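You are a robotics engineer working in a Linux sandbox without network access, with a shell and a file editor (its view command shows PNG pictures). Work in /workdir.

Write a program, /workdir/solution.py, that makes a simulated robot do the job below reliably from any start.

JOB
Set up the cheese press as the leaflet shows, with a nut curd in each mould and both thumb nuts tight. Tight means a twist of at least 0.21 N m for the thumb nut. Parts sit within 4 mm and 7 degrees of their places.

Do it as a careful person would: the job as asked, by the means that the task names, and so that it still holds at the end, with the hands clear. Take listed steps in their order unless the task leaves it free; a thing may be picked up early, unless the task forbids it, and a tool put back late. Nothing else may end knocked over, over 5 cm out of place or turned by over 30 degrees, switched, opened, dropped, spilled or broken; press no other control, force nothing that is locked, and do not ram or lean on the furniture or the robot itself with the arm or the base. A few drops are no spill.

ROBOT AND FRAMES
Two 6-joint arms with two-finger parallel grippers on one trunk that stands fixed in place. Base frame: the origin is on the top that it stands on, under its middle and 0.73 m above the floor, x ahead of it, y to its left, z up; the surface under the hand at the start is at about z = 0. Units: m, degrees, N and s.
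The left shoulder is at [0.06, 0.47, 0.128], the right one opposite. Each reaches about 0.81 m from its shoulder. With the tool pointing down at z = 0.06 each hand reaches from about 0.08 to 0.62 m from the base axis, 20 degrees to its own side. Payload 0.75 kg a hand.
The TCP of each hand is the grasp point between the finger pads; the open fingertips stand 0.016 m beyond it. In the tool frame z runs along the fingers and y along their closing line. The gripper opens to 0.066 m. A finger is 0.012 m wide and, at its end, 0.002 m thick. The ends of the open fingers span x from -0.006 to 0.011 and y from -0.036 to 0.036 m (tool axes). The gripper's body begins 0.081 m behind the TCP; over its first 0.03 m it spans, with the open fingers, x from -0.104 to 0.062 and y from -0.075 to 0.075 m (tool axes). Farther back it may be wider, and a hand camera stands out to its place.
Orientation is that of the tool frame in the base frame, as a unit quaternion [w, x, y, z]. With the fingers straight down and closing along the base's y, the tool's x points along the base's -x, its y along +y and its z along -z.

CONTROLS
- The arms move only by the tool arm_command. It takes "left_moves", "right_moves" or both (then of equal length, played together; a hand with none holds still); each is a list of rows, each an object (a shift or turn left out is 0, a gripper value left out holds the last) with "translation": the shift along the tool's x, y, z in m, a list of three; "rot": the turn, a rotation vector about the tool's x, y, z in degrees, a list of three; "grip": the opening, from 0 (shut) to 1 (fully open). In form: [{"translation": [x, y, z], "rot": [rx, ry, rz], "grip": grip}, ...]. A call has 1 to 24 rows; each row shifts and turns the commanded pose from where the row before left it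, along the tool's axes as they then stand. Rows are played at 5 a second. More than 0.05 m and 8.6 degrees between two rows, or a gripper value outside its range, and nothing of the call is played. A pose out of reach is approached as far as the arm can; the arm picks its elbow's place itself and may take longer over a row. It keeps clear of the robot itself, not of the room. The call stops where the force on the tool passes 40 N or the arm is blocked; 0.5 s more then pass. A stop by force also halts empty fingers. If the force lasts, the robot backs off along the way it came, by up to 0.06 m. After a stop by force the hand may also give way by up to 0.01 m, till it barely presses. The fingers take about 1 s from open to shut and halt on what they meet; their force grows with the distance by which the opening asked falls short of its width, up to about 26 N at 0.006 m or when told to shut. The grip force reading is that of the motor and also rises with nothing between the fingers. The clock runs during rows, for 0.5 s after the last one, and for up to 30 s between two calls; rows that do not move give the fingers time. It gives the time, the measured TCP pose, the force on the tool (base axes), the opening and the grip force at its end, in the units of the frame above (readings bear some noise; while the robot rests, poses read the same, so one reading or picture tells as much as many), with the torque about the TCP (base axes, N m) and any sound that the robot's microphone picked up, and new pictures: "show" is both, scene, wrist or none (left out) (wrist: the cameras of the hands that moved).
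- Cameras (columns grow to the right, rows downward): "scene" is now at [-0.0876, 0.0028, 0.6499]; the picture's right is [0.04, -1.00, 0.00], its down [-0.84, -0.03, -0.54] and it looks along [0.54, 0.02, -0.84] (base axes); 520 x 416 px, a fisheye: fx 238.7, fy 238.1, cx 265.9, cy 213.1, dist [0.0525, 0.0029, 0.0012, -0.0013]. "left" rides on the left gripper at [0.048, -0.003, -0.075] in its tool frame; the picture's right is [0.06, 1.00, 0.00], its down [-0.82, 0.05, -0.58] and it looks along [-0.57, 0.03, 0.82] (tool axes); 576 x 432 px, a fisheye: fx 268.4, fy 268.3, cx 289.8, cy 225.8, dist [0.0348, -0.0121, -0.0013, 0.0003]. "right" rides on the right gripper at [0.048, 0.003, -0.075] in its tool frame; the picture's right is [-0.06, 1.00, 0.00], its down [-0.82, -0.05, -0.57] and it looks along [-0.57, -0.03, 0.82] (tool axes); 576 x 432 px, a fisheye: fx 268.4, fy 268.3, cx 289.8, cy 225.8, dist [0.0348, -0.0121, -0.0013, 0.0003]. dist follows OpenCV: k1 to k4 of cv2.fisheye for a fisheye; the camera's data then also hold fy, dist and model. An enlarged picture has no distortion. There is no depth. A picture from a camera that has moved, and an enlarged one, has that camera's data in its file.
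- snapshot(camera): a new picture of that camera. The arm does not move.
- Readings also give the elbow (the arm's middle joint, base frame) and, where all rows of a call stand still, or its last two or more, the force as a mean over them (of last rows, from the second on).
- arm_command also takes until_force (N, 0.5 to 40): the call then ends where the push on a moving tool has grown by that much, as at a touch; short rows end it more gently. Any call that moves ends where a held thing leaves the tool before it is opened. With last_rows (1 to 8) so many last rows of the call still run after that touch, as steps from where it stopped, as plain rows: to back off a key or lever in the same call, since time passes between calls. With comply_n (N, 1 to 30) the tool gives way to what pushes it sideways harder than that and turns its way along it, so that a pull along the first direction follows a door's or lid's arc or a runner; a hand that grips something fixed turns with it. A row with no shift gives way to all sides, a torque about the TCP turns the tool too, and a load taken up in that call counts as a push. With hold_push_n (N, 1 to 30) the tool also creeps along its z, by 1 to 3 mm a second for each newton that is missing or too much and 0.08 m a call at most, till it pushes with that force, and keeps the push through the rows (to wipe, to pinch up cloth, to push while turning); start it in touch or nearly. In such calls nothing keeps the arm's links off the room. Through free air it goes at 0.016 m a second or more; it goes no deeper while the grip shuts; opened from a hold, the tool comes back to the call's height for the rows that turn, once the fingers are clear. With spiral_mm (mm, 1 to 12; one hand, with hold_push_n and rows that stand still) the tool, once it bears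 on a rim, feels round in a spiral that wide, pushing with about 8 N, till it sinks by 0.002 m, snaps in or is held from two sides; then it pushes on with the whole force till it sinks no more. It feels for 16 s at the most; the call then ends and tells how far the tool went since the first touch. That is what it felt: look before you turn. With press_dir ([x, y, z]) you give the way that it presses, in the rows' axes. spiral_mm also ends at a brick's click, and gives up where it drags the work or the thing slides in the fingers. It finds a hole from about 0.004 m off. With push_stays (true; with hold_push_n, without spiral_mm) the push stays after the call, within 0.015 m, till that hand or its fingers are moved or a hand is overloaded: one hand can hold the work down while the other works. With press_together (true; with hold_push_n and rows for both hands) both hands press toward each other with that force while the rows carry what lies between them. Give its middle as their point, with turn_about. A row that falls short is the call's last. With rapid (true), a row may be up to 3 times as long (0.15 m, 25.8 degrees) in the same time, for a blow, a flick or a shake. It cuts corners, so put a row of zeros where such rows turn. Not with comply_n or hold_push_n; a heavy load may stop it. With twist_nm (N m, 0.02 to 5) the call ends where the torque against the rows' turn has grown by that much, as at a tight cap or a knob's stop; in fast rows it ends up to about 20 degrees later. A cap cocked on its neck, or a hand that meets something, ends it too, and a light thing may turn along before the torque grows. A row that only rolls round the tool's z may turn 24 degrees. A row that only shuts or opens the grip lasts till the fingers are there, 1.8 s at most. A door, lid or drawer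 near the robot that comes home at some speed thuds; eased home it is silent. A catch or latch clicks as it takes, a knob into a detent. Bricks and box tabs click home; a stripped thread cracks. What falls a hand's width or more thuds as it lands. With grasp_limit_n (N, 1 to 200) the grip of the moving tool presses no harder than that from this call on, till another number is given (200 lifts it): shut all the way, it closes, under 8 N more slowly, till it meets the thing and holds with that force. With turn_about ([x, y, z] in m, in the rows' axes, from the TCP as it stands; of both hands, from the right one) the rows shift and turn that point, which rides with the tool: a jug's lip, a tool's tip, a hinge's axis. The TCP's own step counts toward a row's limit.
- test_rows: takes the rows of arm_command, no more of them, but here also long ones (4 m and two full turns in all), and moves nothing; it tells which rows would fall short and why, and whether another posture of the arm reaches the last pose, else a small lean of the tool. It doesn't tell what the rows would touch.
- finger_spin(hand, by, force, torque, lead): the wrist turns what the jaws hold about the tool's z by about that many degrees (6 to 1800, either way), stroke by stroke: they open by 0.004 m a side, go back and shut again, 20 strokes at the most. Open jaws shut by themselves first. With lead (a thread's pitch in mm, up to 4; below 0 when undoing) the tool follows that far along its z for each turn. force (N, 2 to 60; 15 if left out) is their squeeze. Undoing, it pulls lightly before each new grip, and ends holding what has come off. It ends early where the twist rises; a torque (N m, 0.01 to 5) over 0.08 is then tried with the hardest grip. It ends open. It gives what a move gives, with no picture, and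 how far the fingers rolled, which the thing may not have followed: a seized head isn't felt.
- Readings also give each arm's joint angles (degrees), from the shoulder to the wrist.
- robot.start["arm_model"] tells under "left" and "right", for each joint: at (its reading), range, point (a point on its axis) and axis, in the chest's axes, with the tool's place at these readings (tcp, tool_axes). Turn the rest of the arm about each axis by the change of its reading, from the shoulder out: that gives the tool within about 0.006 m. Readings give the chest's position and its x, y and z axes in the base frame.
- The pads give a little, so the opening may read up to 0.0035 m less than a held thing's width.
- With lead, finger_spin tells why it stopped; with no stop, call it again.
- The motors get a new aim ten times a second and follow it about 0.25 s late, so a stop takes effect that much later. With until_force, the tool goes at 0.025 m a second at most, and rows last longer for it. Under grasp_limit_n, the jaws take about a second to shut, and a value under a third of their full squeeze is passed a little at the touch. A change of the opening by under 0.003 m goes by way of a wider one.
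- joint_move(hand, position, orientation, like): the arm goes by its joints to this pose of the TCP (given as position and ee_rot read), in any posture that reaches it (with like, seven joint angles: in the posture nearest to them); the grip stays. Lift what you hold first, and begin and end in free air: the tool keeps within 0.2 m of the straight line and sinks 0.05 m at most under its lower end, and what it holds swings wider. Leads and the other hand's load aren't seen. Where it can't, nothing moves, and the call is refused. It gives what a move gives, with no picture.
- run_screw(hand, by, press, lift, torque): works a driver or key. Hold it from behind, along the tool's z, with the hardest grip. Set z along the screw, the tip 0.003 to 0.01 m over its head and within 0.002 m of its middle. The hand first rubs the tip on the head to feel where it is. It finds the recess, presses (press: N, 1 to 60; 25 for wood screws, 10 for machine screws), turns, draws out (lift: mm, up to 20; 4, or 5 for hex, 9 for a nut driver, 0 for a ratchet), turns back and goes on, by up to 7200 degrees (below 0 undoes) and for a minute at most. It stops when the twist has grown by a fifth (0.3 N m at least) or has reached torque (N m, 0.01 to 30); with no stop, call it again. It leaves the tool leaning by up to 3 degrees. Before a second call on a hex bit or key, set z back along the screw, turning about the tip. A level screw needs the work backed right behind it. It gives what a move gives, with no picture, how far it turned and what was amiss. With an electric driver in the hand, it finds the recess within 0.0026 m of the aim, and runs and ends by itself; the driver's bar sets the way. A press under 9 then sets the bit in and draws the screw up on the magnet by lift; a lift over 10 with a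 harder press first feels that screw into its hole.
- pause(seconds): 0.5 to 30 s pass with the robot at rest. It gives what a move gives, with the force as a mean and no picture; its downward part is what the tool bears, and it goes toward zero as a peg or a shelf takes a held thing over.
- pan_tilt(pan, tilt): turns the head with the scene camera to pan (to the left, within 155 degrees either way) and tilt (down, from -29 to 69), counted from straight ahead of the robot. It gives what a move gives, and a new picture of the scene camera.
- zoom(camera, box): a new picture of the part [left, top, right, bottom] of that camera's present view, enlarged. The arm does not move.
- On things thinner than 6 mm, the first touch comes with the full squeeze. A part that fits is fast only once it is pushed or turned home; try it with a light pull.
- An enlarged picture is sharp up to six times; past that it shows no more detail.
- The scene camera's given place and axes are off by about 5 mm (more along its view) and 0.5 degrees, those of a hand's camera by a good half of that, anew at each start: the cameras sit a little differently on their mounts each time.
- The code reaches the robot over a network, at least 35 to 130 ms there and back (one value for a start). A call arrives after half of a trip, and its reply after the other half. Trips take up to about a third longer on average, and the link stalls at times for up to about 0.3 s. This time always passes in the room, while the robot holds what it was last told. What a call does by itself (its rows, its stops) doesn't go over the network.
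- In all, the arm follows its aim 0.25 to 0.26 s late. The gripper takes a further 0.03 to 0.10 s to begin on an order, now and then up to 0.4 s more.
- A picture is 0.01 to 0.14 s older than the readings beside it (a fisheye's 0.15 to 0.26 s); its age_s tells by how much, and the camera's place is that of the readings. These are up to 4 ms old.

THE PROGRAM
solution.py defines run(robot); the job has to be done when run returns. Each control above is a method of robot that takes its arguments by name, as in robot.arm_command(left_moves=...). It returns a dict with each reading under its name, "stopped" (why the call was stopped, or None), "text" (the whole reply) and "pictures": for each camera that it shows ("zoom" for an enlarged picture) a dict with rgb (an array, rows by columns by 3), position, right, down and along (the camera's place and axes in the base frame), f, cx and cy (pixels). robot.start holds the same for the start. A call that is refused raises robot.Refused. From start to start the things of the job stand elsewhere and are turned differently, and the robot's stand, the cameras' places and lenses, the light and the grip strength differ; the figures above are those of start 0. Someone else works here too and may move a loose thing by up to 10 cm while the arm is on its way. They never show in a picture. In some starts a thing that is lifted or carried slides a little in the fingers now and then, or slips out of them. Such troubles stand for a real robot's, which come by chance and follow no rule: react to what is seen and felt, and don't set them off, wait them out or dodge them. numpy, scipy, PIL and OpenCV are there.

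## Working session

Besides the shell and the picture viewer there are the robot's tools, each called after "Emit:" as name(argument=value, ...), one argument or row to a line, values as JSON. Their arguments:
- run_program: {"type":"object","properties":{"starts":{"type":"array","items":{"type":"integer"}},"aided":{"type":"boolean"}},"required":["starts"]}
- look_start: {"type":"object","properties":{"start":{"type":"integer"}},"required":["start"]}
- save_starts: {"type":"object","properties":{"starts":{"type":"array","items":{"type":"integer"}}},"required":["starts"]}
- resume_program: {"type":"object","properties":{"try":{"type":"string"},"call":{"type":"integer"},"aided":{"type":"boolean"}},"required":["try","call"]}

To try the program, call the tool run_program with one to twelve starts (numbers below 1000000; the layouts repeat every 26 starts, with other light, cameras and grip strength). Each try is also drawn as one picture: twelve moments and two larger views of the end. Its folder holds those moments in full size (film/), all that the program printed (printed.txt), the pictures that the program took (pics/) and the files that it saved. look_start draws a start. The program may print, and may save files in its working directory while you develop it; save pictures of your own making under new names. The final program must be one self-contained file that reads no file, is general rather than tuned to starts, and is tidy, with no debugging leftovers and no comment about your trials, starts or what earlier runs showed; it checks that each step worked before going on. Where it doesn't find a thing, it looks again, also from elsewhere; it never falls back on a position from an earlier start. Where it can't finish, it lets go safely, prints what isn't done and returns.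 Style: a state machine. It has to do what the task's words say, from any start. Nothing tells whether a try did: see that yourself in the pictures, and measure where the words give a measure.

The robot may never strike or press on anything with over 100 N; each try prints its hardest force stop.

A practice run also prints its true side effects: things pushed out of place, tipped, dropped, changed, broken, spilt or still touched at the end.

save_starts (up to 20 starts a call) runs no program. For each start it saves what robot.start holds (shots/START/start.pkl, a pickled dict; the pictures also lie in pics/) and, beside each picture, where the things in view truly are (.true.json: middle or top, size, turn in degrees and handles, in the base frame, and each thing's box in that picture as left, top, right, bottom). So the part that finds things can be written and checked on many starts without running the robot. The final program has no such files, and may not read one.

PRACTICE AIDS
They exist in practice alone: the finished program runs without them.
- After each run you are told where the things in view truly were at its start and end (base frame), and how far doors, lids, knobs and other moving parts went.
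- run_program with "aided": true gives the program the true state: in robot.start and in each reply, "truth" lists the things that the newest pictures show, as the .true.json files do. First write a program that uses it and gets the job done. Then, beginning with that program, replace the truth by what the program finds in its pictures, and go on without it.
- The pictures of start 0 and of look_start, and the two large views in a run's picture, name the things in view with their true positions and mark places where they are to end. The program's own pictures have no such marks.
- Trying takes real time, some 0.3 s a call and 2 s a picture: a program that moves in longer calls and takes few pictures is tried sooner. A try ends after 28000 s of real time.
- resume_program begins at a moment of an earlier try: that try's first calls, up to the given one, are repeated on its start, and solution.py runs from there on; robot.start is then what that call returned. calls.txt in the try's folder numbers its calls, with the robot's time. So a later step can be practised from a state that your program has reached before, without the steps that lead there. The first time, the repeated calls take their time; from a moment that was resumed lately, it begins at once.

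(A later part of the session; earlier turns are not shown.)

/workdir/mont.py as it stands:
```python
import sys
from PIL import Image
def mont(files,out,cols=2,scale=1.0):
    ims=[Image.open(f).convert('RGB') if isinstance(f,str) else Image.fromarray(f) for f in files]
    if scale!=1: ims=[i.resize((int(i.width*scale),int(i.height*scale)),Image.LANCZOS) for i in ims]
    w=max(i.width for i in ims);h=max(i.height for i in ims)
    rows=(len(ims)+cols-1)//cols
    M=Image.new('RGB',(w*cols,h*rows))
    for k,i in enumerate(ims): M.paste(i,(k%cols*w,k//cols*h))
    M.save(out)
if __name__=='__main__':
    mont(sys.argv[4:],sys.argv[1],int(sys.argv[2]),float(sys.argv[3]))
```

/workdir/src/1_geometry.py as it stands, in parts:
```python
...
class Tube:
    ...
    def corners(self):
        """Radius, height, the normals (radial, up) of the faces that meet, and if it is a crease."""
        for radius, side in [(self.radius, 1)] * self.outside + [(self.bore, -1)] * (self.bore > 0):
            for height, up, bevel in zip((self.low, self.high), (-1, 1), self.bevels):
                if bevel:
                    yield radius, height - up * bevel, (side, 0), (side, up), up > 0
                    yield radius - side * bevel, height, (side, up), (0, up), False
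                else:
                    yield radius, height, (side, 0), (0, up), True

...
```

```bash
cd /workdir && cat src/2_parts.py src/3_vision.py dev.py
```

```text
# ---------------------------------------------------------------- the parts

PLATE, PIN_X, ROD_X, ROD_TOP = 12, 42, 100, 146  # measures of the press base, mm
BOARD_TOP = 10 * MM

SHAPES = {
    "board": [Block(720, 320, 10, rounding=2)],
    "base": [Block(250, 90, PLATE, rounding=1)]
    + [Tube(4, PLATE, PLATE + 9, bevels=(0, 1.3), x=side * PIN_X) for side in (-1, 1)]
    + [Tube(4, PLATE, ROD_TOP, bevels=(0, 1.2), x=side * ROD_X) for side in (-1, 1)],
    "disc": [Tube(24, 0, 10, bore=4.7, bevels=(1, 1))],
    "mould": [Tube(29, 0, 50, bore=25, bevels=(1, 1))],
    "curd": [Tube(23, 0, 28, bevels=(2, 2))],
    "follower": [Tube(24, 0, 10, bevels=(1, 0)), Tube(12, 10, 36, bevels=(0, 0.8))],
    "bar": [Block(240, 30, 12, rounding=0.5)]
    + [Tube(12, 0, 12, bore=5, x=side * ROD_X, outside=False) for side in (-1, 1)],
    "spring": [Tube(8.8, 0, 24, bore=6.2, bevels=(1, 1))],
    "nut": [Tube(15.4, 0, 16, bore=4.5, bevels=(1, 1))],
}


class Thing:
    """A part and its pose; the origin is the middle of its underside, z is its axis."""

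    def __init__(self, kind, pose, shapes=None):
        self.kind, self.pose, self.shapes = kind, pose, shapes or SHAPES[kind]

    @property
    def foot(self):
        return self.pose[:3, 3]

    @property
    def axis(self):
        return self.pose[:3, 2]

    @property
    def height(self):
        return max(s.high if isinstance(s, Tube) else s.height for s in self.shapes)

    @property
    def middle(self):
        return self.foot + self.axis * self.height / 2

    def at(self, pose):
        return Thing(self.kind, pose, self.shapes)

    def skin(self):
        return moved(self.pose, np.vstack([shape.skin() for shape in self.shapes]))

    def edges(self, eye):
        rows = np.vstack([shape.edges(moved(inverse(self.pose), eye)) for shape in self.shapes])
        rows = (rows.reshape(-1, 3) @ self.pose[:3, :3].T).reshape(-1, 9)
        return rows + np.r_[self.foot, np.zeros(6)]

    def blocks(self, eye, points):
        back = inverse(self.pose)
        eye, points = moved(back, eye), moved(back, points)
        return np.any([shape.blocks(eye, points) for shape in self.shapes], axis=0)


# ---------------------------------------------------------------- the gripper
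# Points of a finger in mm: x and z in the tool frame, y outward from its tip.

FINGER_EDGES = [((-2.0, 0.26, 14), (-25.1, 6.7, -50), (-1, 0, 0)),
                ((9.3, 3.75, 14), (17.6, 22.0, -28), (1, 1, 0))]
FINGER_LUMPS = [[(-2, 0, 16), (9, 0, 16), (9, 3, 16), (-29, 7, -58), (-29, 28, -58), (20, 5, -40), (20, 27, -40)],
                [(x, y, z) for y in (6, 29) for x, z in ((20, -39), (29, -46), (31, -55), (22, -80), (-22, -80), (-22, -58))]]


def finger_points(points, side, opening):
    return (np.array(points) * MM + Y * opening / 2) * [1, side, 1]


def finger_edges(opening):
    return Wires([(*finger_points((a, b), side, opening), np.array(out) * [1, side, 1])
                  for side in (-1, 1) for a, b, out in FINGER_EDGES])


def mask_fingers(view, tool, opening):
    for side, lump in itertools.product((-1, 1), FINGER_LUMPS):
        corners = moved(tool, finger_points(lump, side, opening))
        points = np.vstack([np.linspace(a, b, 6) for a, b in itertools.combinations(corners, 2)])
        hull = cv2.convexHull(np.int32(view.project(points)))
        cv2.fillConvexPoly(view.usable, hull, 0)
        cv2.polylines(view.usable, [hull], True, 0, 5)


# ---------------------------------------------------------------- pictures

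def tone(kind, colours):
    return None


class View:
    """A picture with the lens and the pose of its camera; `usable` masks the pixels to trust."""

    def __init__(self, picture):
        self.image = np.float32(picture["rgb"])
        axes = np.array([picture["right"], picture["down"], picture["along"]]).T
        self.pose = frame(Rotation.from_matrix(axes).as_matrix(), picture["position"])
        self.focal = np.array([picture["f"], picture.get("fy", picture["f"])])
        self.centre = np.array([picture["cx"], picture["cy"]])
        self.size = np.array(self.image.shape[1::-1])
        self.usable = np.ones(self.image.shape[:2], np.uint8)
        self.angles = np.radians(np.linspace(0, 85, 851))
        self.radii = np.tan(self.angles)
        if picture.get("model") == "fisheye":
            self.radii = self.angles * np.polyval([*picture["dist"][::-1], 1], self.angles ** 2)
            rows, columns = np.indices(self.usable.shape)
            self.usable[np.hypot(columns - self.centre[0], rows - self.centre[1]) > 0.48 * self.size[0]] = 0

    @property
    def eye(self):
        return self.pose[:3, 3]

    def project(self, points):
        local = moved(inverse(self.pose), points)
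        radius = np.interp(np.arctan2(norm(local[..., :2]), local[..., 2]), self.angles, self.radii)
        return self.centre + self.focal * unit(local[..., :2]) * radius[..., None]

    def rays(self, pixels):
        flat = (np.asarray(pixels) - self.centre) / self.focal
        angle = np.interp(norm(flat), self.radii, self.angles)[..., None]
        return np.concatenate([unit(flat) * np.sin(angle), np.cos(angle)], -1) @ self.pose[:3, :3].T

    def on_level(self, pixels, height):
        rays = self.rays(pixels)
        return self.eye + rays * ((height - self.eye[2]) / np.minimum(rays[..., 2:], -1e-3))

    def shows(self, pixels):
        inside = np.all((pixels > 2) & (pixels < self.size - 3), axis=-1)
        index = np.int32(np.clip(pixels + 0.5, 0, self.size - 1))
        return inside & (self.usable[index[..., 1], index[..., 0]] > 0)

    def colours(self, pixels):
        pixels = np.float32(pixels)
        return cv2.remap(self.image, pixels, None, cv2.INTER_LINEAR, borderMode=cv2.BORDER_REPLICATE)


# ---------------------------------------------------------------- fitting shapes to pictures

class Probes:
    """Points on the visible edges of things, each with the picture's edges found across it."""

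    PEAKS = 5

    def __init__(self, view, things, others, pivot, spread, spacing):
        edges = [thing.edges(view.eye) for thing in things]
        owner = np.concatenate([np.full(len(e), i) for i, e in enumerate(edges)])
        edges = np.vstack(edges)
        pixels = view.project(edges[:, :3])
        along = view.project(edges[:, :3] + edges[:, 3:6] / 2) - view.project(edges[:, :3] - edges[:, 3:6] / 2)
        keep = view.shows(pixels)
        keep &= np.diff(np.cumsum(norm(along) * keep) // spacing, prepend=0) > 0
        for thing in [*things, *others]:
            keep[keep] = ~thing.blocks(view.eye, edges[keep, :3])
        edges, pixels, along = edges[keep], pixels[keep], unit(along[keep])
        points = edges[:, :3]
        normals = along[:, ::-1] * [1, -1]
        slope = np.stack([((view.project(points + axis * 1e-4) - pixels) * normals).sum(1) / 1e-4
                          for axis in (X, Y, Z)], 1)
        sign = np.where((slope * edges[:, 6:]).sum(1) < 0, -1, 1)[:, None]
        slope = slope * sign
        self.view, self.points, self.pixels, self.normals, self.owner = view, points, pixels, normals * sign, owner[keep]
        self.outline = norm(edges[:, 6:]) > 0
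        self.slopes = np.hstack([slope, np.radians(np.cross(points - pivot, slope))]) @ spread
        self.offsets = self.strengths = np.zeros((0, self.PEAKS))
        if len(points):
            self.search(view, things, along)

    def search(self, view, things, along):
        reach = int(np.clip(3 * np.percentile(norm(self.slopes), 80) + 4, 7, 60))
        steps = np.arange(-reach, reach + 1.0)
        lines = self.pixels[:, None] + steps[:, None] * self.normals[:, None]
        colours = np.mean([view.colours(lines + s * along[:, None]) for s in (-1.5, 0, 1.5)], axis=0)
        mean = ndimage.gaussian_filter1d(colours, 1.0, axis=1)
        change = ndimage.gaussian_filter1d(colours, 0.8, axis=1, order=1)
        shade = (change * unit(mean + 1)).sum(2)
        hue = np.sqrt(np.maximum((change ** 2).sum(2) - shade ** 2, 0))
        contrast = np.hypot(shade, 3 * hue)
        left, middle, right = contrast[:, :-2], contrast[:, 1:-1], contrast[:, 2:]
        sharp = (contrast - 0.7 * ndimage.grey_opening(contrast, size=(1, 7))) / (norm(mean) + 40)
        strength = (sharp ** 2 / (sharp ** 2 + 0.025 ** 2) * view.shows(lines))[:, 1:-1]
        strength *= (middle > left) & (middle >= right)
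        for index, thing in enumerate(things):
            rows = (self.owner == index) & self.outline
            likeness = tone(thing.kind, mean[rows])
            if likeness is not None:
                likeness = np.pad(likeness, ((0, 0), (2, 2)), mode="edge")
                strength[rows] *= 0.25 + 0.75 * ramp(likeness[:, :-6] - likeness[:, 6:], 0, 0.6)
        offset = steps[1:-1] + 0.5 * (left - right) / np.minimum(left - 2 * middle + right, -1e-6)
        best = np.argsort(-strength, axis=1)[:, :self.PEAKS]
        self.offsets = np.clip(np.take_along_axis(offset, best, 1), -99, 99)
        self.strengths = np.take_along_axis(strength, best, 1)


def leeway(shift, tilt, axes=np.eye(3)):
    """How far a pose may be off: shifts (mm) along and turns about the given axes."""
    sizes = np.r_[np.ones(3) * shift * MM, np.ones(3) * tilt]
    return np.kron(np.eye(2), axes[:3, :3]) * sizes


class Fit:
    """The rigid motion that lays the edges of `things` onto those in the views.

    `spread` (see leeway) says how far they may be off, turning about `pivot`; `others` may hide
    them. `support` is the share of their edges that was found, `doubt` what is left of the spread.
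    """

    def __init__(self, views, things, spread, pivot, others=(), starts=40, spacing=5):
        random = np.random.default_rng(0)
        state = np.zeros(6)
        for share, count in ((1, starts), (0.25, starts // 4), (0.05, 1)):
            motion = self.motion_of(spread @ state, pivot)
            placed = [thing.at(motion @ thing.pose) for thing in things]
            self.probes = [Probes(v, placed, others, moved(motion, pivot), spread * share, spacing) for v in views]
            slopes, offsets, strengths = (np.vstack([getattr(p, name) for p in self.probes])
                                          for name in ("slopes", "offsets", "strengths"))
            self.count = len(slopes)
            if self.count < 8:
                self.motion, self.support, self.doubt, self.strain = np.eye(4), 0.0, norm(spread), 0.0
                return
            trials = random.normal(size=(max(count, 1), 6)) * share
            trials[0] = 0
            step, found, stiffness = self.settle(slopes / share, offsets, strengths, state, trials,
                                                 max(1.5, 0.6 * np.median(norm(slopes))))
            state = state + step
        self.step = step / share
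        self.motion = self.motion_of(spread @ state, pivot)
        self.found = found
        self.support = float(found.mean())
        self.doubt = np.sqrt(np.diag(spread @ np.linalg.inv(stiffness) @ spread.T))
        self.strain = float(norm(state))

    @staticmethod
    def motion_of(change, pivot):
        return shifted(about(turn(change[3:]), pivot), change[:3])

    @staticmethod
    def settle(slopes, offsets, strengths, state, trials, widest):
        """Draws each trial toward the nearest edges, ever more narrowly, and keeps the best."""
        products = (slopes[:, :, None] * slopes[:, None]).reshape(-1, 36)
        for width in [*np.geomspace(widest, 0.7, 8), 0.7, 0.7]:
            gaps = offsets - (trials @ slopes.T)[..., None]
            near = strengths * np.exp(-0.5 * np.minimum((gaps / width) ** 2, 50))
            pull = near / (near.sum(2, keepdims=True) + 0.2) / (2 * width ** 2)
            stiffness = (pull.sum(2) @ products).reshape(-1, 6, 6) + np.eye(6)
            force = (pull * gaps).sum(2) @ slopes - state - trials
            trials = trials + np.linalg.solve(stiffness, force[..., None])[..., 0]
        found = (strengths * np.exp(-0.5 * np.minimum(gaps ** 2, 50))).max(2)
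        best = np.argmax(found.sum(1) - ((state + trials) ** 2).sum(1))
        return trials[best], found[best], stiffness[best]


import pickle,glob,time,sys,os
for _f in sorted(glob.glob('/workdir/src/[1-9]_*.py')): exec(compile(open(_f).read(),_f,'exec'))
from mont import mont
np.set_printoptions(precision=2,suppress=True,linewidth=200)
def rpose(r,h):
    q=r[h+'_ee_rot']; return frame(Rotation.from_quat(q[1:]+q[:1]).as_matrix(),r[h+'_position'])
def draw(view,things,scale=2,fit=None,others=(),gamma=.8):
    im=cv2.resize(np.uint8(255*(np.clip(view.image,0,255)/255)**gamma),None,fx=scale,fy=scale,interpolation=cv2.INTER_CUBIC)
    if not things: return im
    p=Probes(view,things,others,np.zeros(3),leeway(.01,.001),4)
    if not len(p.points): return im
    f=(p.strengths*np.exp(-.5*p.offsets**2)).max(1)
    for u,g in zip(p.pixels,f):
        cv2.circle(im,tuple(np.int32(((u+.5)*scale-.5)*16)),16 if scale>1 else 10,(0,255,0) if g>.4 else (255,0,0),-1,cv2.LINE_AA,4)
    return im
def truth_things(T):
    out=[]
    bd=[t for t in T if 'board' in t['name']]
    for t in T:
        k=t['name'].split()[-1]
        if k not in SHAPES: continue
        R=turn(Z*t['yaw']); c=np.array(t['centre'])
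        if t['tilt']>3 and bd:
            b=bd[0]; l=turn(Z*b['yaw']).T@(c-b['centre']); i=np.argmax(np.abs(l[:2])-[.36,.16]); o=turn(Z*b['yaw'])[:,i]*np.sign(l[i])
            R=turn(np.cross(Z,o)*t['tilt'])
        th=Thing(k,frame(R)); th.pose[:3,3]=c-R[:,2]*th.height/2; th.t=t; out.append(th)
    return out
```

```bash
cd /workdir && cat exp/head.py exp/t2.py exp/t3.py
```

```text
import numpy as np, pickle, time, cv2
from PIL import Image
from scipy.spatial.transform import Rotation as Rot
np.set_printoptions(precision=2,suppress=True,linewidth=200)
D=np.diag([-1.,1,-1])
def Rz(a): return Rot.from_euler('z',a,degrees=True).as_matrix()
def Ry(a): return Rot.from_euler('y',a,degrees=True).as_matrix()
def Rx(a): return Rot.from_euler('x',a,degrees=True).as_matrix()
def pose(r,h):
    q=r[h+'_ee_rot']; return np.array(r[h+'_position']),Rot.from_quat(q[1:]+q[:1]).as_matrix()
def quat(R):
    q=Rot.from_matrix(R).as_quat(); return [float(q[3]),*map(float,q[:3])]
LOG=[]
class Arm:
    def __init__(s,robot,h):
        s.robot=robot;s.h=h
        p,R=pose(robot.start,h); s.p=p+[0,0,0.03]; s.R=R
        s.r=robot.joint_move(hand=h,position=list(map(float,s.p)),orientation=quat(R))
    def go(s,p,R=None,grip=None,step=0.03,settle=1,**k):
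        R=s.R if R is None else R; p=np.array(p,float)
        w=Rot.from_matrix(s.R.T@R).as_rotvec()
        n=max(1,int(np.ceil(max(np.linalg.norm(p-s.p)/step,np.degrees(np.linalg.norm(w))/8))))
        rows=[];Rc=s.R
        for i in range(n):
            rows.append({'translation':(Rc.T@(p-s.p)/n).tolist(),'rot':(np.degrees(w)/n).tolist()})
            if grip is not None: rows[-1]['grip']=grip
            Rc=Rc@Rot.from_rotvec(w/n).as_matrix()
        rows+=[{}]*settle
        for i in range(0,len(rows),24):
            s.r=s.robot.arm_command(**{s.h+'_moves':rows[i:i+24]},**k)
            if s.r['stopped']: print('STOP',s.r['text'])
        s.p,s.R=p,R
        LOG.append(('move',s.h,p,R,{k:v for k,v in s.r.items() if k!='pictures'}))
        return s.r
    def to(s,p,R=None,**k):
        s.go(np.array(p)+[0,0,0.012],R,**k)
        m,_=pose(s.r,s.h)
        return s.go(s.p+p-m)
    def pr(s,tag):
        r=s.r;h=s.h;p,R=pose(r,h); print(tag,r['clock'],p*1000,(s.p-p)*1000,Rot.from_matrix(R@s.R.T).as_rotvec(degrees=True),r[h+'_wrist_force'],r[h+'_torque'],r[h+'_width'],r[h+'_finger_force'],r['stopped'])
    def snap(s,tag):
        p=s.robot.snapshot(camera=s.h)['pictures'][s.h]; LOG.append(('pic',s.h,tag,p,s.r)); return p
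    def zoom(s,tag,box):
        p=s.robot.zoom(camera=s.h,box=[int(b) for b in box])['pictures']['zoom']; LOG.append(('zoom',s.h,tag,p,s.r)); return p
def proj(c,P):
    v=np.array([c['right'],c['down'],c['along']])@(np.array(P)-c['position'])
    r=np.hypot(v[0],v[1]);t=np.arctan2(r,v[2]);k=c['dist'];t=t*(1+k[0]*t**2+k[1]*t**4+k[2]*t**6+k[3]*t**8)
    return np.array([c['cx']+c['f']*t*v[0]/r,c['cy']+c['fy']*t*v[1]/r])
def survey(robot):
    r=robot.pan_tilt(pan=0,tilt=57); c=r['pictures']['scene']; LOG.append(('pic','scene','survey',c,r))
    for x in (0.24,0.45):
        for y in (0.33,0.1,-0.13,-0.36):
            u=proj(c,[x,y,0.02]); w=45
            p=robot.zoom(camera='scene',box=[int(u[0]-w),int(u[1]-w),int(u[0]+w),int(u[1]+w)])['pictures']['zoom']; LOG.append(('zoom','scene','survey',p,None))
    return c
def save(robot):
    pickle.dump((robot.start.get('truth'),LOG),open('log.pkl','wb'))
SH={'left':np.array([0.06,0.47,0.128]),'right':np.array([0.06,-0.47,0.128])}
def ik(h,p,R):
    w=np.array(p)-0.1997*R[:,2]-SH[h]; L1,L2=0.3059,0.3
    c=(w@w-L1*L1-L2*L2)/(2*L1*L2)
    if abs(c)>1: return None
    b=np.arccos(c);a=np.arctan2(np.hypot(*w[:2]),w[2])-np.arctan2(L2*np.sin(b),L1+L2*c);q1=np.arctan2(w[1],w[0])
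    a,b,q1=np.degrees([a,b,q1])
    e=Rot.from_matrix((Rz(q1)@Ry(a+b)).T@R).as_euler('ZYZ',degrees=True)
    return np.array([q1,a-11.24,b+11.24,*e])
def jac(h,q):
    R1=Rz(q[0]);R2=R1@Ry(q[1]+11.24);R3=R1@Ry(q[1]+q[2]);R5=R3@Rz(q[3])@Ry(q[4])
    s=SH[h];e=s+0.3059*R2[:,2];w=e+0.3*R3[:,2];t=w+0.1997*R5[:,2]
    ax=[R1[:,2],R1[:,1],R1[:,1],R3[:,2],R5[:,1],R5[:,2]];pt=[s,s,e,w,w,w]
    return np.array([np.r_[np.cross(a,t-p),a] for a,p in zip(ax,pt)]).T
exec(open('dev.py').read())
out={}
for s in (0,2,3,5,7,10):
    T,L=pickle.load(open(f'runs/005_start{s}/log.pkl','rb'))
    W=truth_things(T)
    V=[View(l[3]) for l in L if l[0]=='zoom' and l[1]=='scene']
    f=Fit(V,[w for w in W if w.kind!='board'],leeway(6,.6),V[0].eye,starts=8,spacing=10)
    print('== scene',s,round(f.support,2),turn_vector(f.motion),(moved(f.motion,V[0].eye)-V[0].eye)*1000)
    for v in V: v.pose=inverse(f.motion)@v.pose
    for w in W:
        f=Fit(V,[w],leeway([1,1,.1],[.01,.01,.5]) if not w.t['tilt'] else leeway(1,1),w.middle,[o for o in W if o is not w],starts=8); w.pose=f.motion@w.pose
    mount={};H=[]
    for l in L:
        if l[0]!='pic' or l[1]=='scene': continue
        h=l[1]; v=View(l[3]); tool=rpose(l[4],h); w=l[4][h+'_width']
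        if h not in mount:
            f=Fit([v],[Thing('finger',tool,[finger_edges(w)])],leeway(3,.1),v.eye)
            mount[h]=inverse(f.motion@tool)@v.pose; print(h,'mount',mount[h][:3,3]*1000,round(f.support,2)); E=np.eye(4); first=True
        if l[2].startswith('finger') and not first: continue
        g=frame(E[:3,:3]@tool[:3,:3],tool[:3,3]+E[:3,3])
        v.pose=g@mount[h]; mask_fingers(v,g,w)
        t=time.time(); f=Fit([v],W,leeway(6,3) if first else leeway(4,2),g[:3,3]+[0,0,.05],starts=60,spacing=7); first=False
        v.pose=inverse(f.motion)@v.pose; g=v.pose@inverse(mount[h]); E=frame(g[:3,:3]@tool[:3,:3].T,g[:3,3]-tool[:3,3])
        if s in(0,7) and l[2]!='high': print(h,l[2][-6:],tool[:3,3],'sup',round(f.support,2),f.count,'dp',E[:3,3]*1000,'dr',turn_vector(E),round(time.time()-t,2))
        H.append((h,v,tool,g,f.support,l[2],w))
    out[s]=(W,V,H)
pickle.dump(out,open('exp/reg.pkl','wb'))
W,V,H=out[7]
mont([draw(x[1],W,2) for x in H[1:16:3]+H[12:13]],'v/a.png',2,.75)
exec(open('exp/head.py').read())
exec(open('dev.py').read())
out=pickle.load(open('exp/reg.pkl','rb'))
for s,(W,V,H) in out.items():
  for hand in('left','right'):
    A=[];b=[]
    for h,v,tool,g,sup,tag,w in H:
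        if h!=hand or sup<.6: continue
        q=ik(h,tool[:3,3],tool[:3,:3]); J=jac(h,q); J[:3]*=np.pi/180*1000
        A.append(np.hstack([J*1.5,np.kron(np.eye(2),tool[:3,:3])*[1,1,1,.3,.3,.3],np.eye(6)*[3,3,3,.3,.3,.3]])); b.append(np.r_[(g-tool)[:3,3]*1000,turn_vector(g[:3,:3]@tool[:3,:3].T)])
    if len(A)<6: continue
    sg=np.tile([.5,.5,.5,.15,.15,.15],len(A)); A=np.vstack(A)/sg[:,None]; b=np.concatenate(b)/sg
    x=np.linalg.solve(A.T@A+np.eye(18),A.T@b); r=((b-A@x)*sg).reshape(-1,6)
    print(s,hand[0],len(r),'max',np.abs(b*sg).reshape(-1,6).max(0).round(1),'res',r.std(0),'dq',x[:6]*1.5)
# dimensions
views=[]
for s,(W,V,H) in out.items():
    for h,v,tool,g,sup,tag,w in H:
        for t in W:
            if t.kind!='board' and t.t['tilt']<3 and norm(t.middle-v.eye)<(.2 if t.kind not in('base','bar') else .27) and v.shows(v.project(t.middle)):
                f=Fit([v],[t],leeway([.7,.7,.2],.15),t.middle,starts=4)
                if f.support>.55: views.append((v,t.at(f.motion@t.pose)))
def scan(kind,name,setter,vals):
    sc=[]
    for x in vals:
        import copy; sh=copy.deepcopy(SHAPES[kind]); setter(sh,x*MM); tot=n=0
        for v,t in views:
            if t.kind==kind:
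                p=Probes(v,[Thing(kind,t.pose,sh)],(),t.middle,leeway(.01,.001),2); tot+=(p.strengths*np.exp(-.5*(p.offsets/.6)**2)).max(1).sum(); n+=len(p.points)
        sc.append(tot/n)
    print(kind,name,'best',round(vals[np.argmax(sc)],2),'of',vals[0],round(vals[-1],2),(np.array(sc)*1000).astype(int))
def st(i,a): return lambda sh,x:[setattr(sh[k],a,x) for k in i]
def cx(i): return lambda sh,x:[setattr(sh[k],'centre',X*x*np.sign(sh[k].centre[0])) for k in i]
r=lambda c,d=.2:c+np.arange(-4,5)*d
scan('base','pinx',cx([1,2]),r(42,.4));scan('base','rodx',cx([3,4]),r(100));scan('base','rodr',st([3,4],'radius'),r(4,.1));scan('base','pinr',st([1,2],'radius'),r(4));scan('base','pinh',st([1,2],'high'),r(21,.6));scan('base','plate',st([0],'height'),r(12,.3));scan('base','round',st([0],'rounding'),r(1,.25))
scan('bar','bore',st([1,2],'bore'),r(5));scan('bar','x',cx([1,2]),r(100))
scan('disc','r',st([0],'radius'),r(24,.1));scan('disc','bore',st([0],'bore'),r(4.7))
scan('mould','r',st([0],'radius'),r(29,.1));scan('mould','bore',st([0],'bore'),r(25,.1))
scan('curd','r',st([0],'radius'),r(23,.1))
scan('follower','r',st([0],'radius'),r(24,.1));scan('follower','t',st([0],'high'),r(10,.5));scan('follower','k',st([1],'radius'),r(12))
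scan('spring','r',st([0],'radius'),r(8.8));scan('spring','b',st([0],'bore'),r(6.2));scan('nut','r',st([0],'radius'),r(15.4));scan('nut','b',st([0],'bore'),r(4.5))
```

```bash
cd /workdir && sed -i 's/\* (self.bore > 0):/* bool(self.bore):/' src/1_geometry.py && sed -i 's/Block(250, 90, PLATE, rounding=1)/Block(250, 90, PLATE, rounding=0.5)/' src/2_parts.py && time python3 -c "exec(open('exp/t3.py').read())" 2>&1 | tail -32
```

```text
0 l 13 max [4.3 2.1 1.3 0.9 1.2 1.3] res [0.62 0.38 0.33 0.1  0.17 0.14] dq [ 0.28 -0.05  0.25 -0.53  0.59  1.2 ]
0 r 14 max [2.9 2.2 2.7 0.9 1.4 1.8] res [0.79 0.77 0.83 0.28 0.28 0.16] dq [-0.08  0.45 -0.96  0.27  1.54 -1.36]
2 l 15 max [1.8 2.8 3.2 1.1 1.  4.3] res [0.88 0.77 0.56 0.31 0.23 0.09] dq [ 0.02 -0.29  0.17 -0.16  0.05 -3.74]
2 r 13 max [4.2 8.  5.7 3.2 4.2 1.6] res [1.01 0.49 1.1  0.09 0.21 0.1 ] dq [-1.29 -0.37 -0.    3.67  1.33 -1.09]
3 l 16 max [4.8 6.1 2.  3.1 3.  4.9] res [0.83 0.59 0.61 0.29 0.28 0.19] dq [ 0.1   0.32 -0.08 -0.53  2.09 -3.98]
3 r 7 max [5.  7.  3.8 2.9 1.7 4.6] res [1.51 0.63 2.1  0.2  0.49 0.07] dq [-1.24 -0.08 -0.1   2.48 -1.46  2.26]
5 l 13 max [3.9 3.9 1.2 1.  1.5 2.2] res [0.78 0.58 0.72 0.11 0.36 0.08] dq [-0.14 -0.11  0.29  0.21  0.96  1.8 ]
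7 l 9 max [3.1 7.3 2.7 1.  2.3 1.5] res [0.71 0.43 1.44 0.11 0.24 0.06] dq [ 0.45 -0.46  0.58 -1.93  1.1  -0.1 ]
7 r 9 max [6.9 6.5 2.  3.8 1.6 1.1] res [0.31 0.85 0.62 0.27 0.11 0.1 ] dq [ 1.18 -0.7   0.95 -3.01  0.89  2.07]
10 l 13 max [10.4  8.4  8.   5.9  4.6  3.6] res [1.17 0.41 1.28 0.22 0.21 0.13] dq [ 1.08 -0.56 -0.26 -4.44 -2.   -0.78]
base pinx best 42.8 of 40.4 43.6 [691 697 703 707 710 711 711 708 703]
base rodx best 100.0 of 99.2 100.8 [669 685 697 707 710 707 697 684 670]
base rodr best 4.0 of 3.6 4.4 [686 697 706 709 710 705 694 676 659]
base pinr best 3.6 of 3.2 4.8 [712 714 715 714 710 707 702 695 689]
base pinh best 19.2 of 18.6 23.4 [710 711 711 710 710 709 706 706 705]
base plate best 12.0 of 10.8 13.2 [637 663 685 704 710 705 704 677 648]
base round best 0.5 of 0.0 2.0 [696 708 710 703 692 672 646 617 586]
bar bore best 4.4 of 4.2 5.8 [930 935 935 919 899 878 861 852 840]
bar x best 99.4 of 99.2 100.8 [899 901 901 897 899 899 899 899 893]
disc r best 24.0 of 23.6 24.4 [598 655 694 712 712 689 652 596 535]
disc bore best 4.7 of 3.9000000000000004 5.5 [559 600 657 702 712 680 625 565 517]
mould r best 28.9 of 28.6 29.4 [671 734 782 805 800 766 712 648 585]
mould bore best 25.0 of 24.6 25.4 [674 729 773 799 800 779 737 683 627]
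curd r best 22.9 of 22.6 23.4 [558 665 751 796 791 735 644 530 408]
follower r best 24.2 of 23.6 24.4 [481 509 538 570 598 615 620 614 595]
follower t best 10.0 of 8.0 12.0 [532 559 584 597 598 588 565 539 511]
follower k best 12.0 of 11.2 12.8 [443 506 561 597 598 554 484 421 378]
spring r best 8.2 of 8.0 9.6 [523 558 555 498 443 366 294 235 225]
spring b best 6.6 of 5.4 7.0 [302 313 344 380 443 467 476 431 376]
nut r best 15.6 of 14.6 16.2 [268 318 385 449 493 520 519 489 441]
nut b best 4.3 of 3.7 5.3 [434 455 479 494 493 482 454 417 386]
real	0m8.308s
user	0m7.923s
sys	0m0.559s
```

View /workdir/start0/pics/000_scene.png

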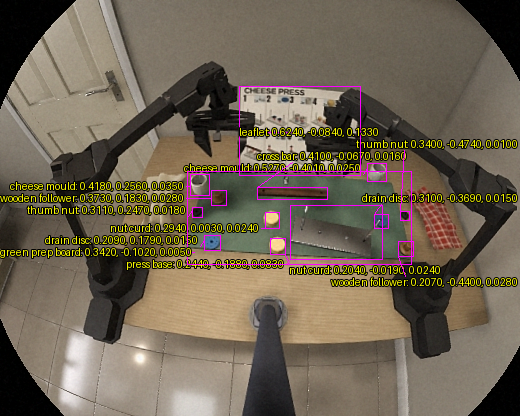

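```bash
cd /workdir && cat > exp/a.py <<'E'
exec(open('dev.py').read())
out=pickle.load(open('exp/reg.pkl','rb'))
W,V,H=out[3]
mont([np.uint8(v.image) for v in V[4:]+V[:4]],'v/a.png',4,.9)
ims=[]
for s in (2,3,7):
    W,V,H=out[s]
    ims+=[np.uint8(x[1].image) for x in H if any(k in x[5] for k in('spring','nut'))][:4]
mont(ims,'v/b.png',4,.8)
print([x[5] for x in H])
E
python3 -c "exec(open('exp/a.py').read())"; cat mont.py; ls runs; cat solution.py | tail -50
```

```text
['finger1', 'cheese mould', 'high', 'wooden follower', 'high', 'press spring', 'high', 'thumb nut', 'high', 'finger1', 'press base', 'high', 'cheese mould', 'high', 'press spring', 'high', 'thumb nut', 'high']
import sys
from PIL import Image
def mont(files,out,cols=2,scale=1.0):
    ims=[Image.open(f).convert('RGB') if isinstance(f,str) else Image.fromarray(f) for f in files]
    if scale!=1: ims=[i.resize((int(i.width*scale),int(i.height*scale)),Image.LANCZOS) for i in ims]
    w=max(i.width for i in ims);h=max(i.height for i in ims)
    rows=(len(ims)+cols-1)//cols
    M=Image.new('RGB',(w*cols,h*rows))
    for k,i in enumerate(ims): M.paste(i,(k%cols*w,k//cols*h))
    M.save(out)
if __name__=='__main__':
    mont(sys.argv[4:],sys.argv[1],int(sys.argv[2]),float(sys.argv[3]))
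001_start0
003_start0
004_start0
005_start0
005_start10
005_start2
005_start3
005_start5
005_start7
006_start5
007_start9
        m,_=pose(s.r,s.h)
        return s.go(s.p+p-m)
    def pr(s,tag):
        r=s.r;h=s.h;p,R=pose(r,h); print(tag,r['clock'],p*1000,(s.p-p)*1000,Rot.from_matrix(R@s.R.T).as_rotvec(degrees=True),r[h+'_wrist_force'],r[h+'_torque'],r[h+'_width'],r[h+'_finger_force'],r['stopped'])
    def snap(s,tag):
        p=s.robot.snapshot(camera=s.h)['pictures'][s.h]; LOG.append(('pic',s.h,tag,p,s.r)); return p
    def zoom(s,tag,box):
        p=s.robot.zoom(camera=s.h,box=[int(b) for b in box])['pictures']['zoom']; LOG.append(('zoom',s.h,tag,p,s.r)); return p
def proj(c,P):
    v=np.array([c['right'],c['down'],c['along']])@(np.array(P)-c['position'])
    r=np.hypot(v[0],v[1]);t=np.arctan2(r,v[2]);k=c['dist'];t=t*(1+k[0]*t**2+k[1]*t**4+k[2]*t**6+k[3]*t**8)
    return np.array([c['cx']+c['f']*t*v[0]/r,c['cy']+c['fy']*t*v[1]/r])
def survey(robot):
    r=robot.pan_tilt(pan=0,tilt=57); c=r['pictures']['scene']; LOG.append(('pic','scene','survey',c,r))
    for x in (0.24,0.45):
        for y in (0.33,0.1,-0.13,-0.36):
            u=proj(c,[x,y,0.02]); w=45
            p=robot.zoom(camera='scene',box=[int(u[0]-w),int(u[1]-w),int(u[0]+w),int(u[1]+w)])['pictures']['zoom']; LOG.append(('zoom','scene','survey',p,None))
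    return c
def save(robot):
    pickle.dump((robot.start.get('truth'),LOG),open('log.pkl','wb'))
SH={'left':np.array([0.06,0.47,0.128]),'right':np.array([0.06,-0.47,0.128])}
def ik(h,p,R):
    w=np.array(p)-0.1997*R[:,2]-SH[h]; L1,L2=0.3059,0.3
    c=(w@w-L1*L1-L2*L2)/(2*L1*L2)
    if abs(c)>1: return None
    b=np.arccos(c);a=np.arctan2(np.hypot(*w[:2]),w[2])-np.arctan2(L2*np.sin(b),L1+L2*c);q1=np.arctan2(w[1],w[0])
    a,b,q1=np.degrees([a,b,q1])
    e=Rot.from_matrix((Rz(q1)@Ry(a+b)).T@R).as_euler('ZYZ',degrees=True)
    return np.array([q1,a-11.24,b+11.24,*e])
def jac(h,q):
    R1=Rz(q[0]);R2=R1@Ry(q[1]+11.24);R3=R1@Ry(q[1]+q[2]);R5=R3@Rz(q[3])@Ry(q[4])
    s=SH[h];e=s+0.3059*R2[:,2];w=e+0.3*R3[:,2];t=w+0.1997*R5[:,2]
    ax=[R1[:,2],R1[:,1],R1[:,1],R3[:,2],R5[:,1],R5[:,2]];pt=[s,s,e,w,w,w]
    return np.array([np.r_[np.cross(a,t-p),a] for a,p in zip(ax,pt)]).T
def run(robot):
  try:
    A={h:Arm(robot,h) for h in('left','right')}
    l,a=A['left'],A['right']
    a.go([0.3,-0.3,0.2],D)
    l.go([0.3,0.3,0.25],Rz(-90)@D)
    l.go([0.3,0.1,0.3],Rz(-90)@D@Ry(-70),settle=3); l.pr('l')
    for yaw in (0,90,-90):
        a.go([0.3,-0.3,0.2],Rz(yaw)@D,settle=2)
        p=l.snap('g'); u=proj(p,[0.3,-0.3,0.26]); w=75
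        l.zoom(f'g{yaw}',[u[0]-w,u[1]-w,u[0]+w,u[1]+w])
    a.go([0.36,-0.24,0.13],Rz(0)@D)
    for g in (1,0.5,0.15):
        a.go(a.p,grip=g,settle=6); a.snap('f'); a.zoom('f',[160,100,420,260])
  finally: save(robot)
```

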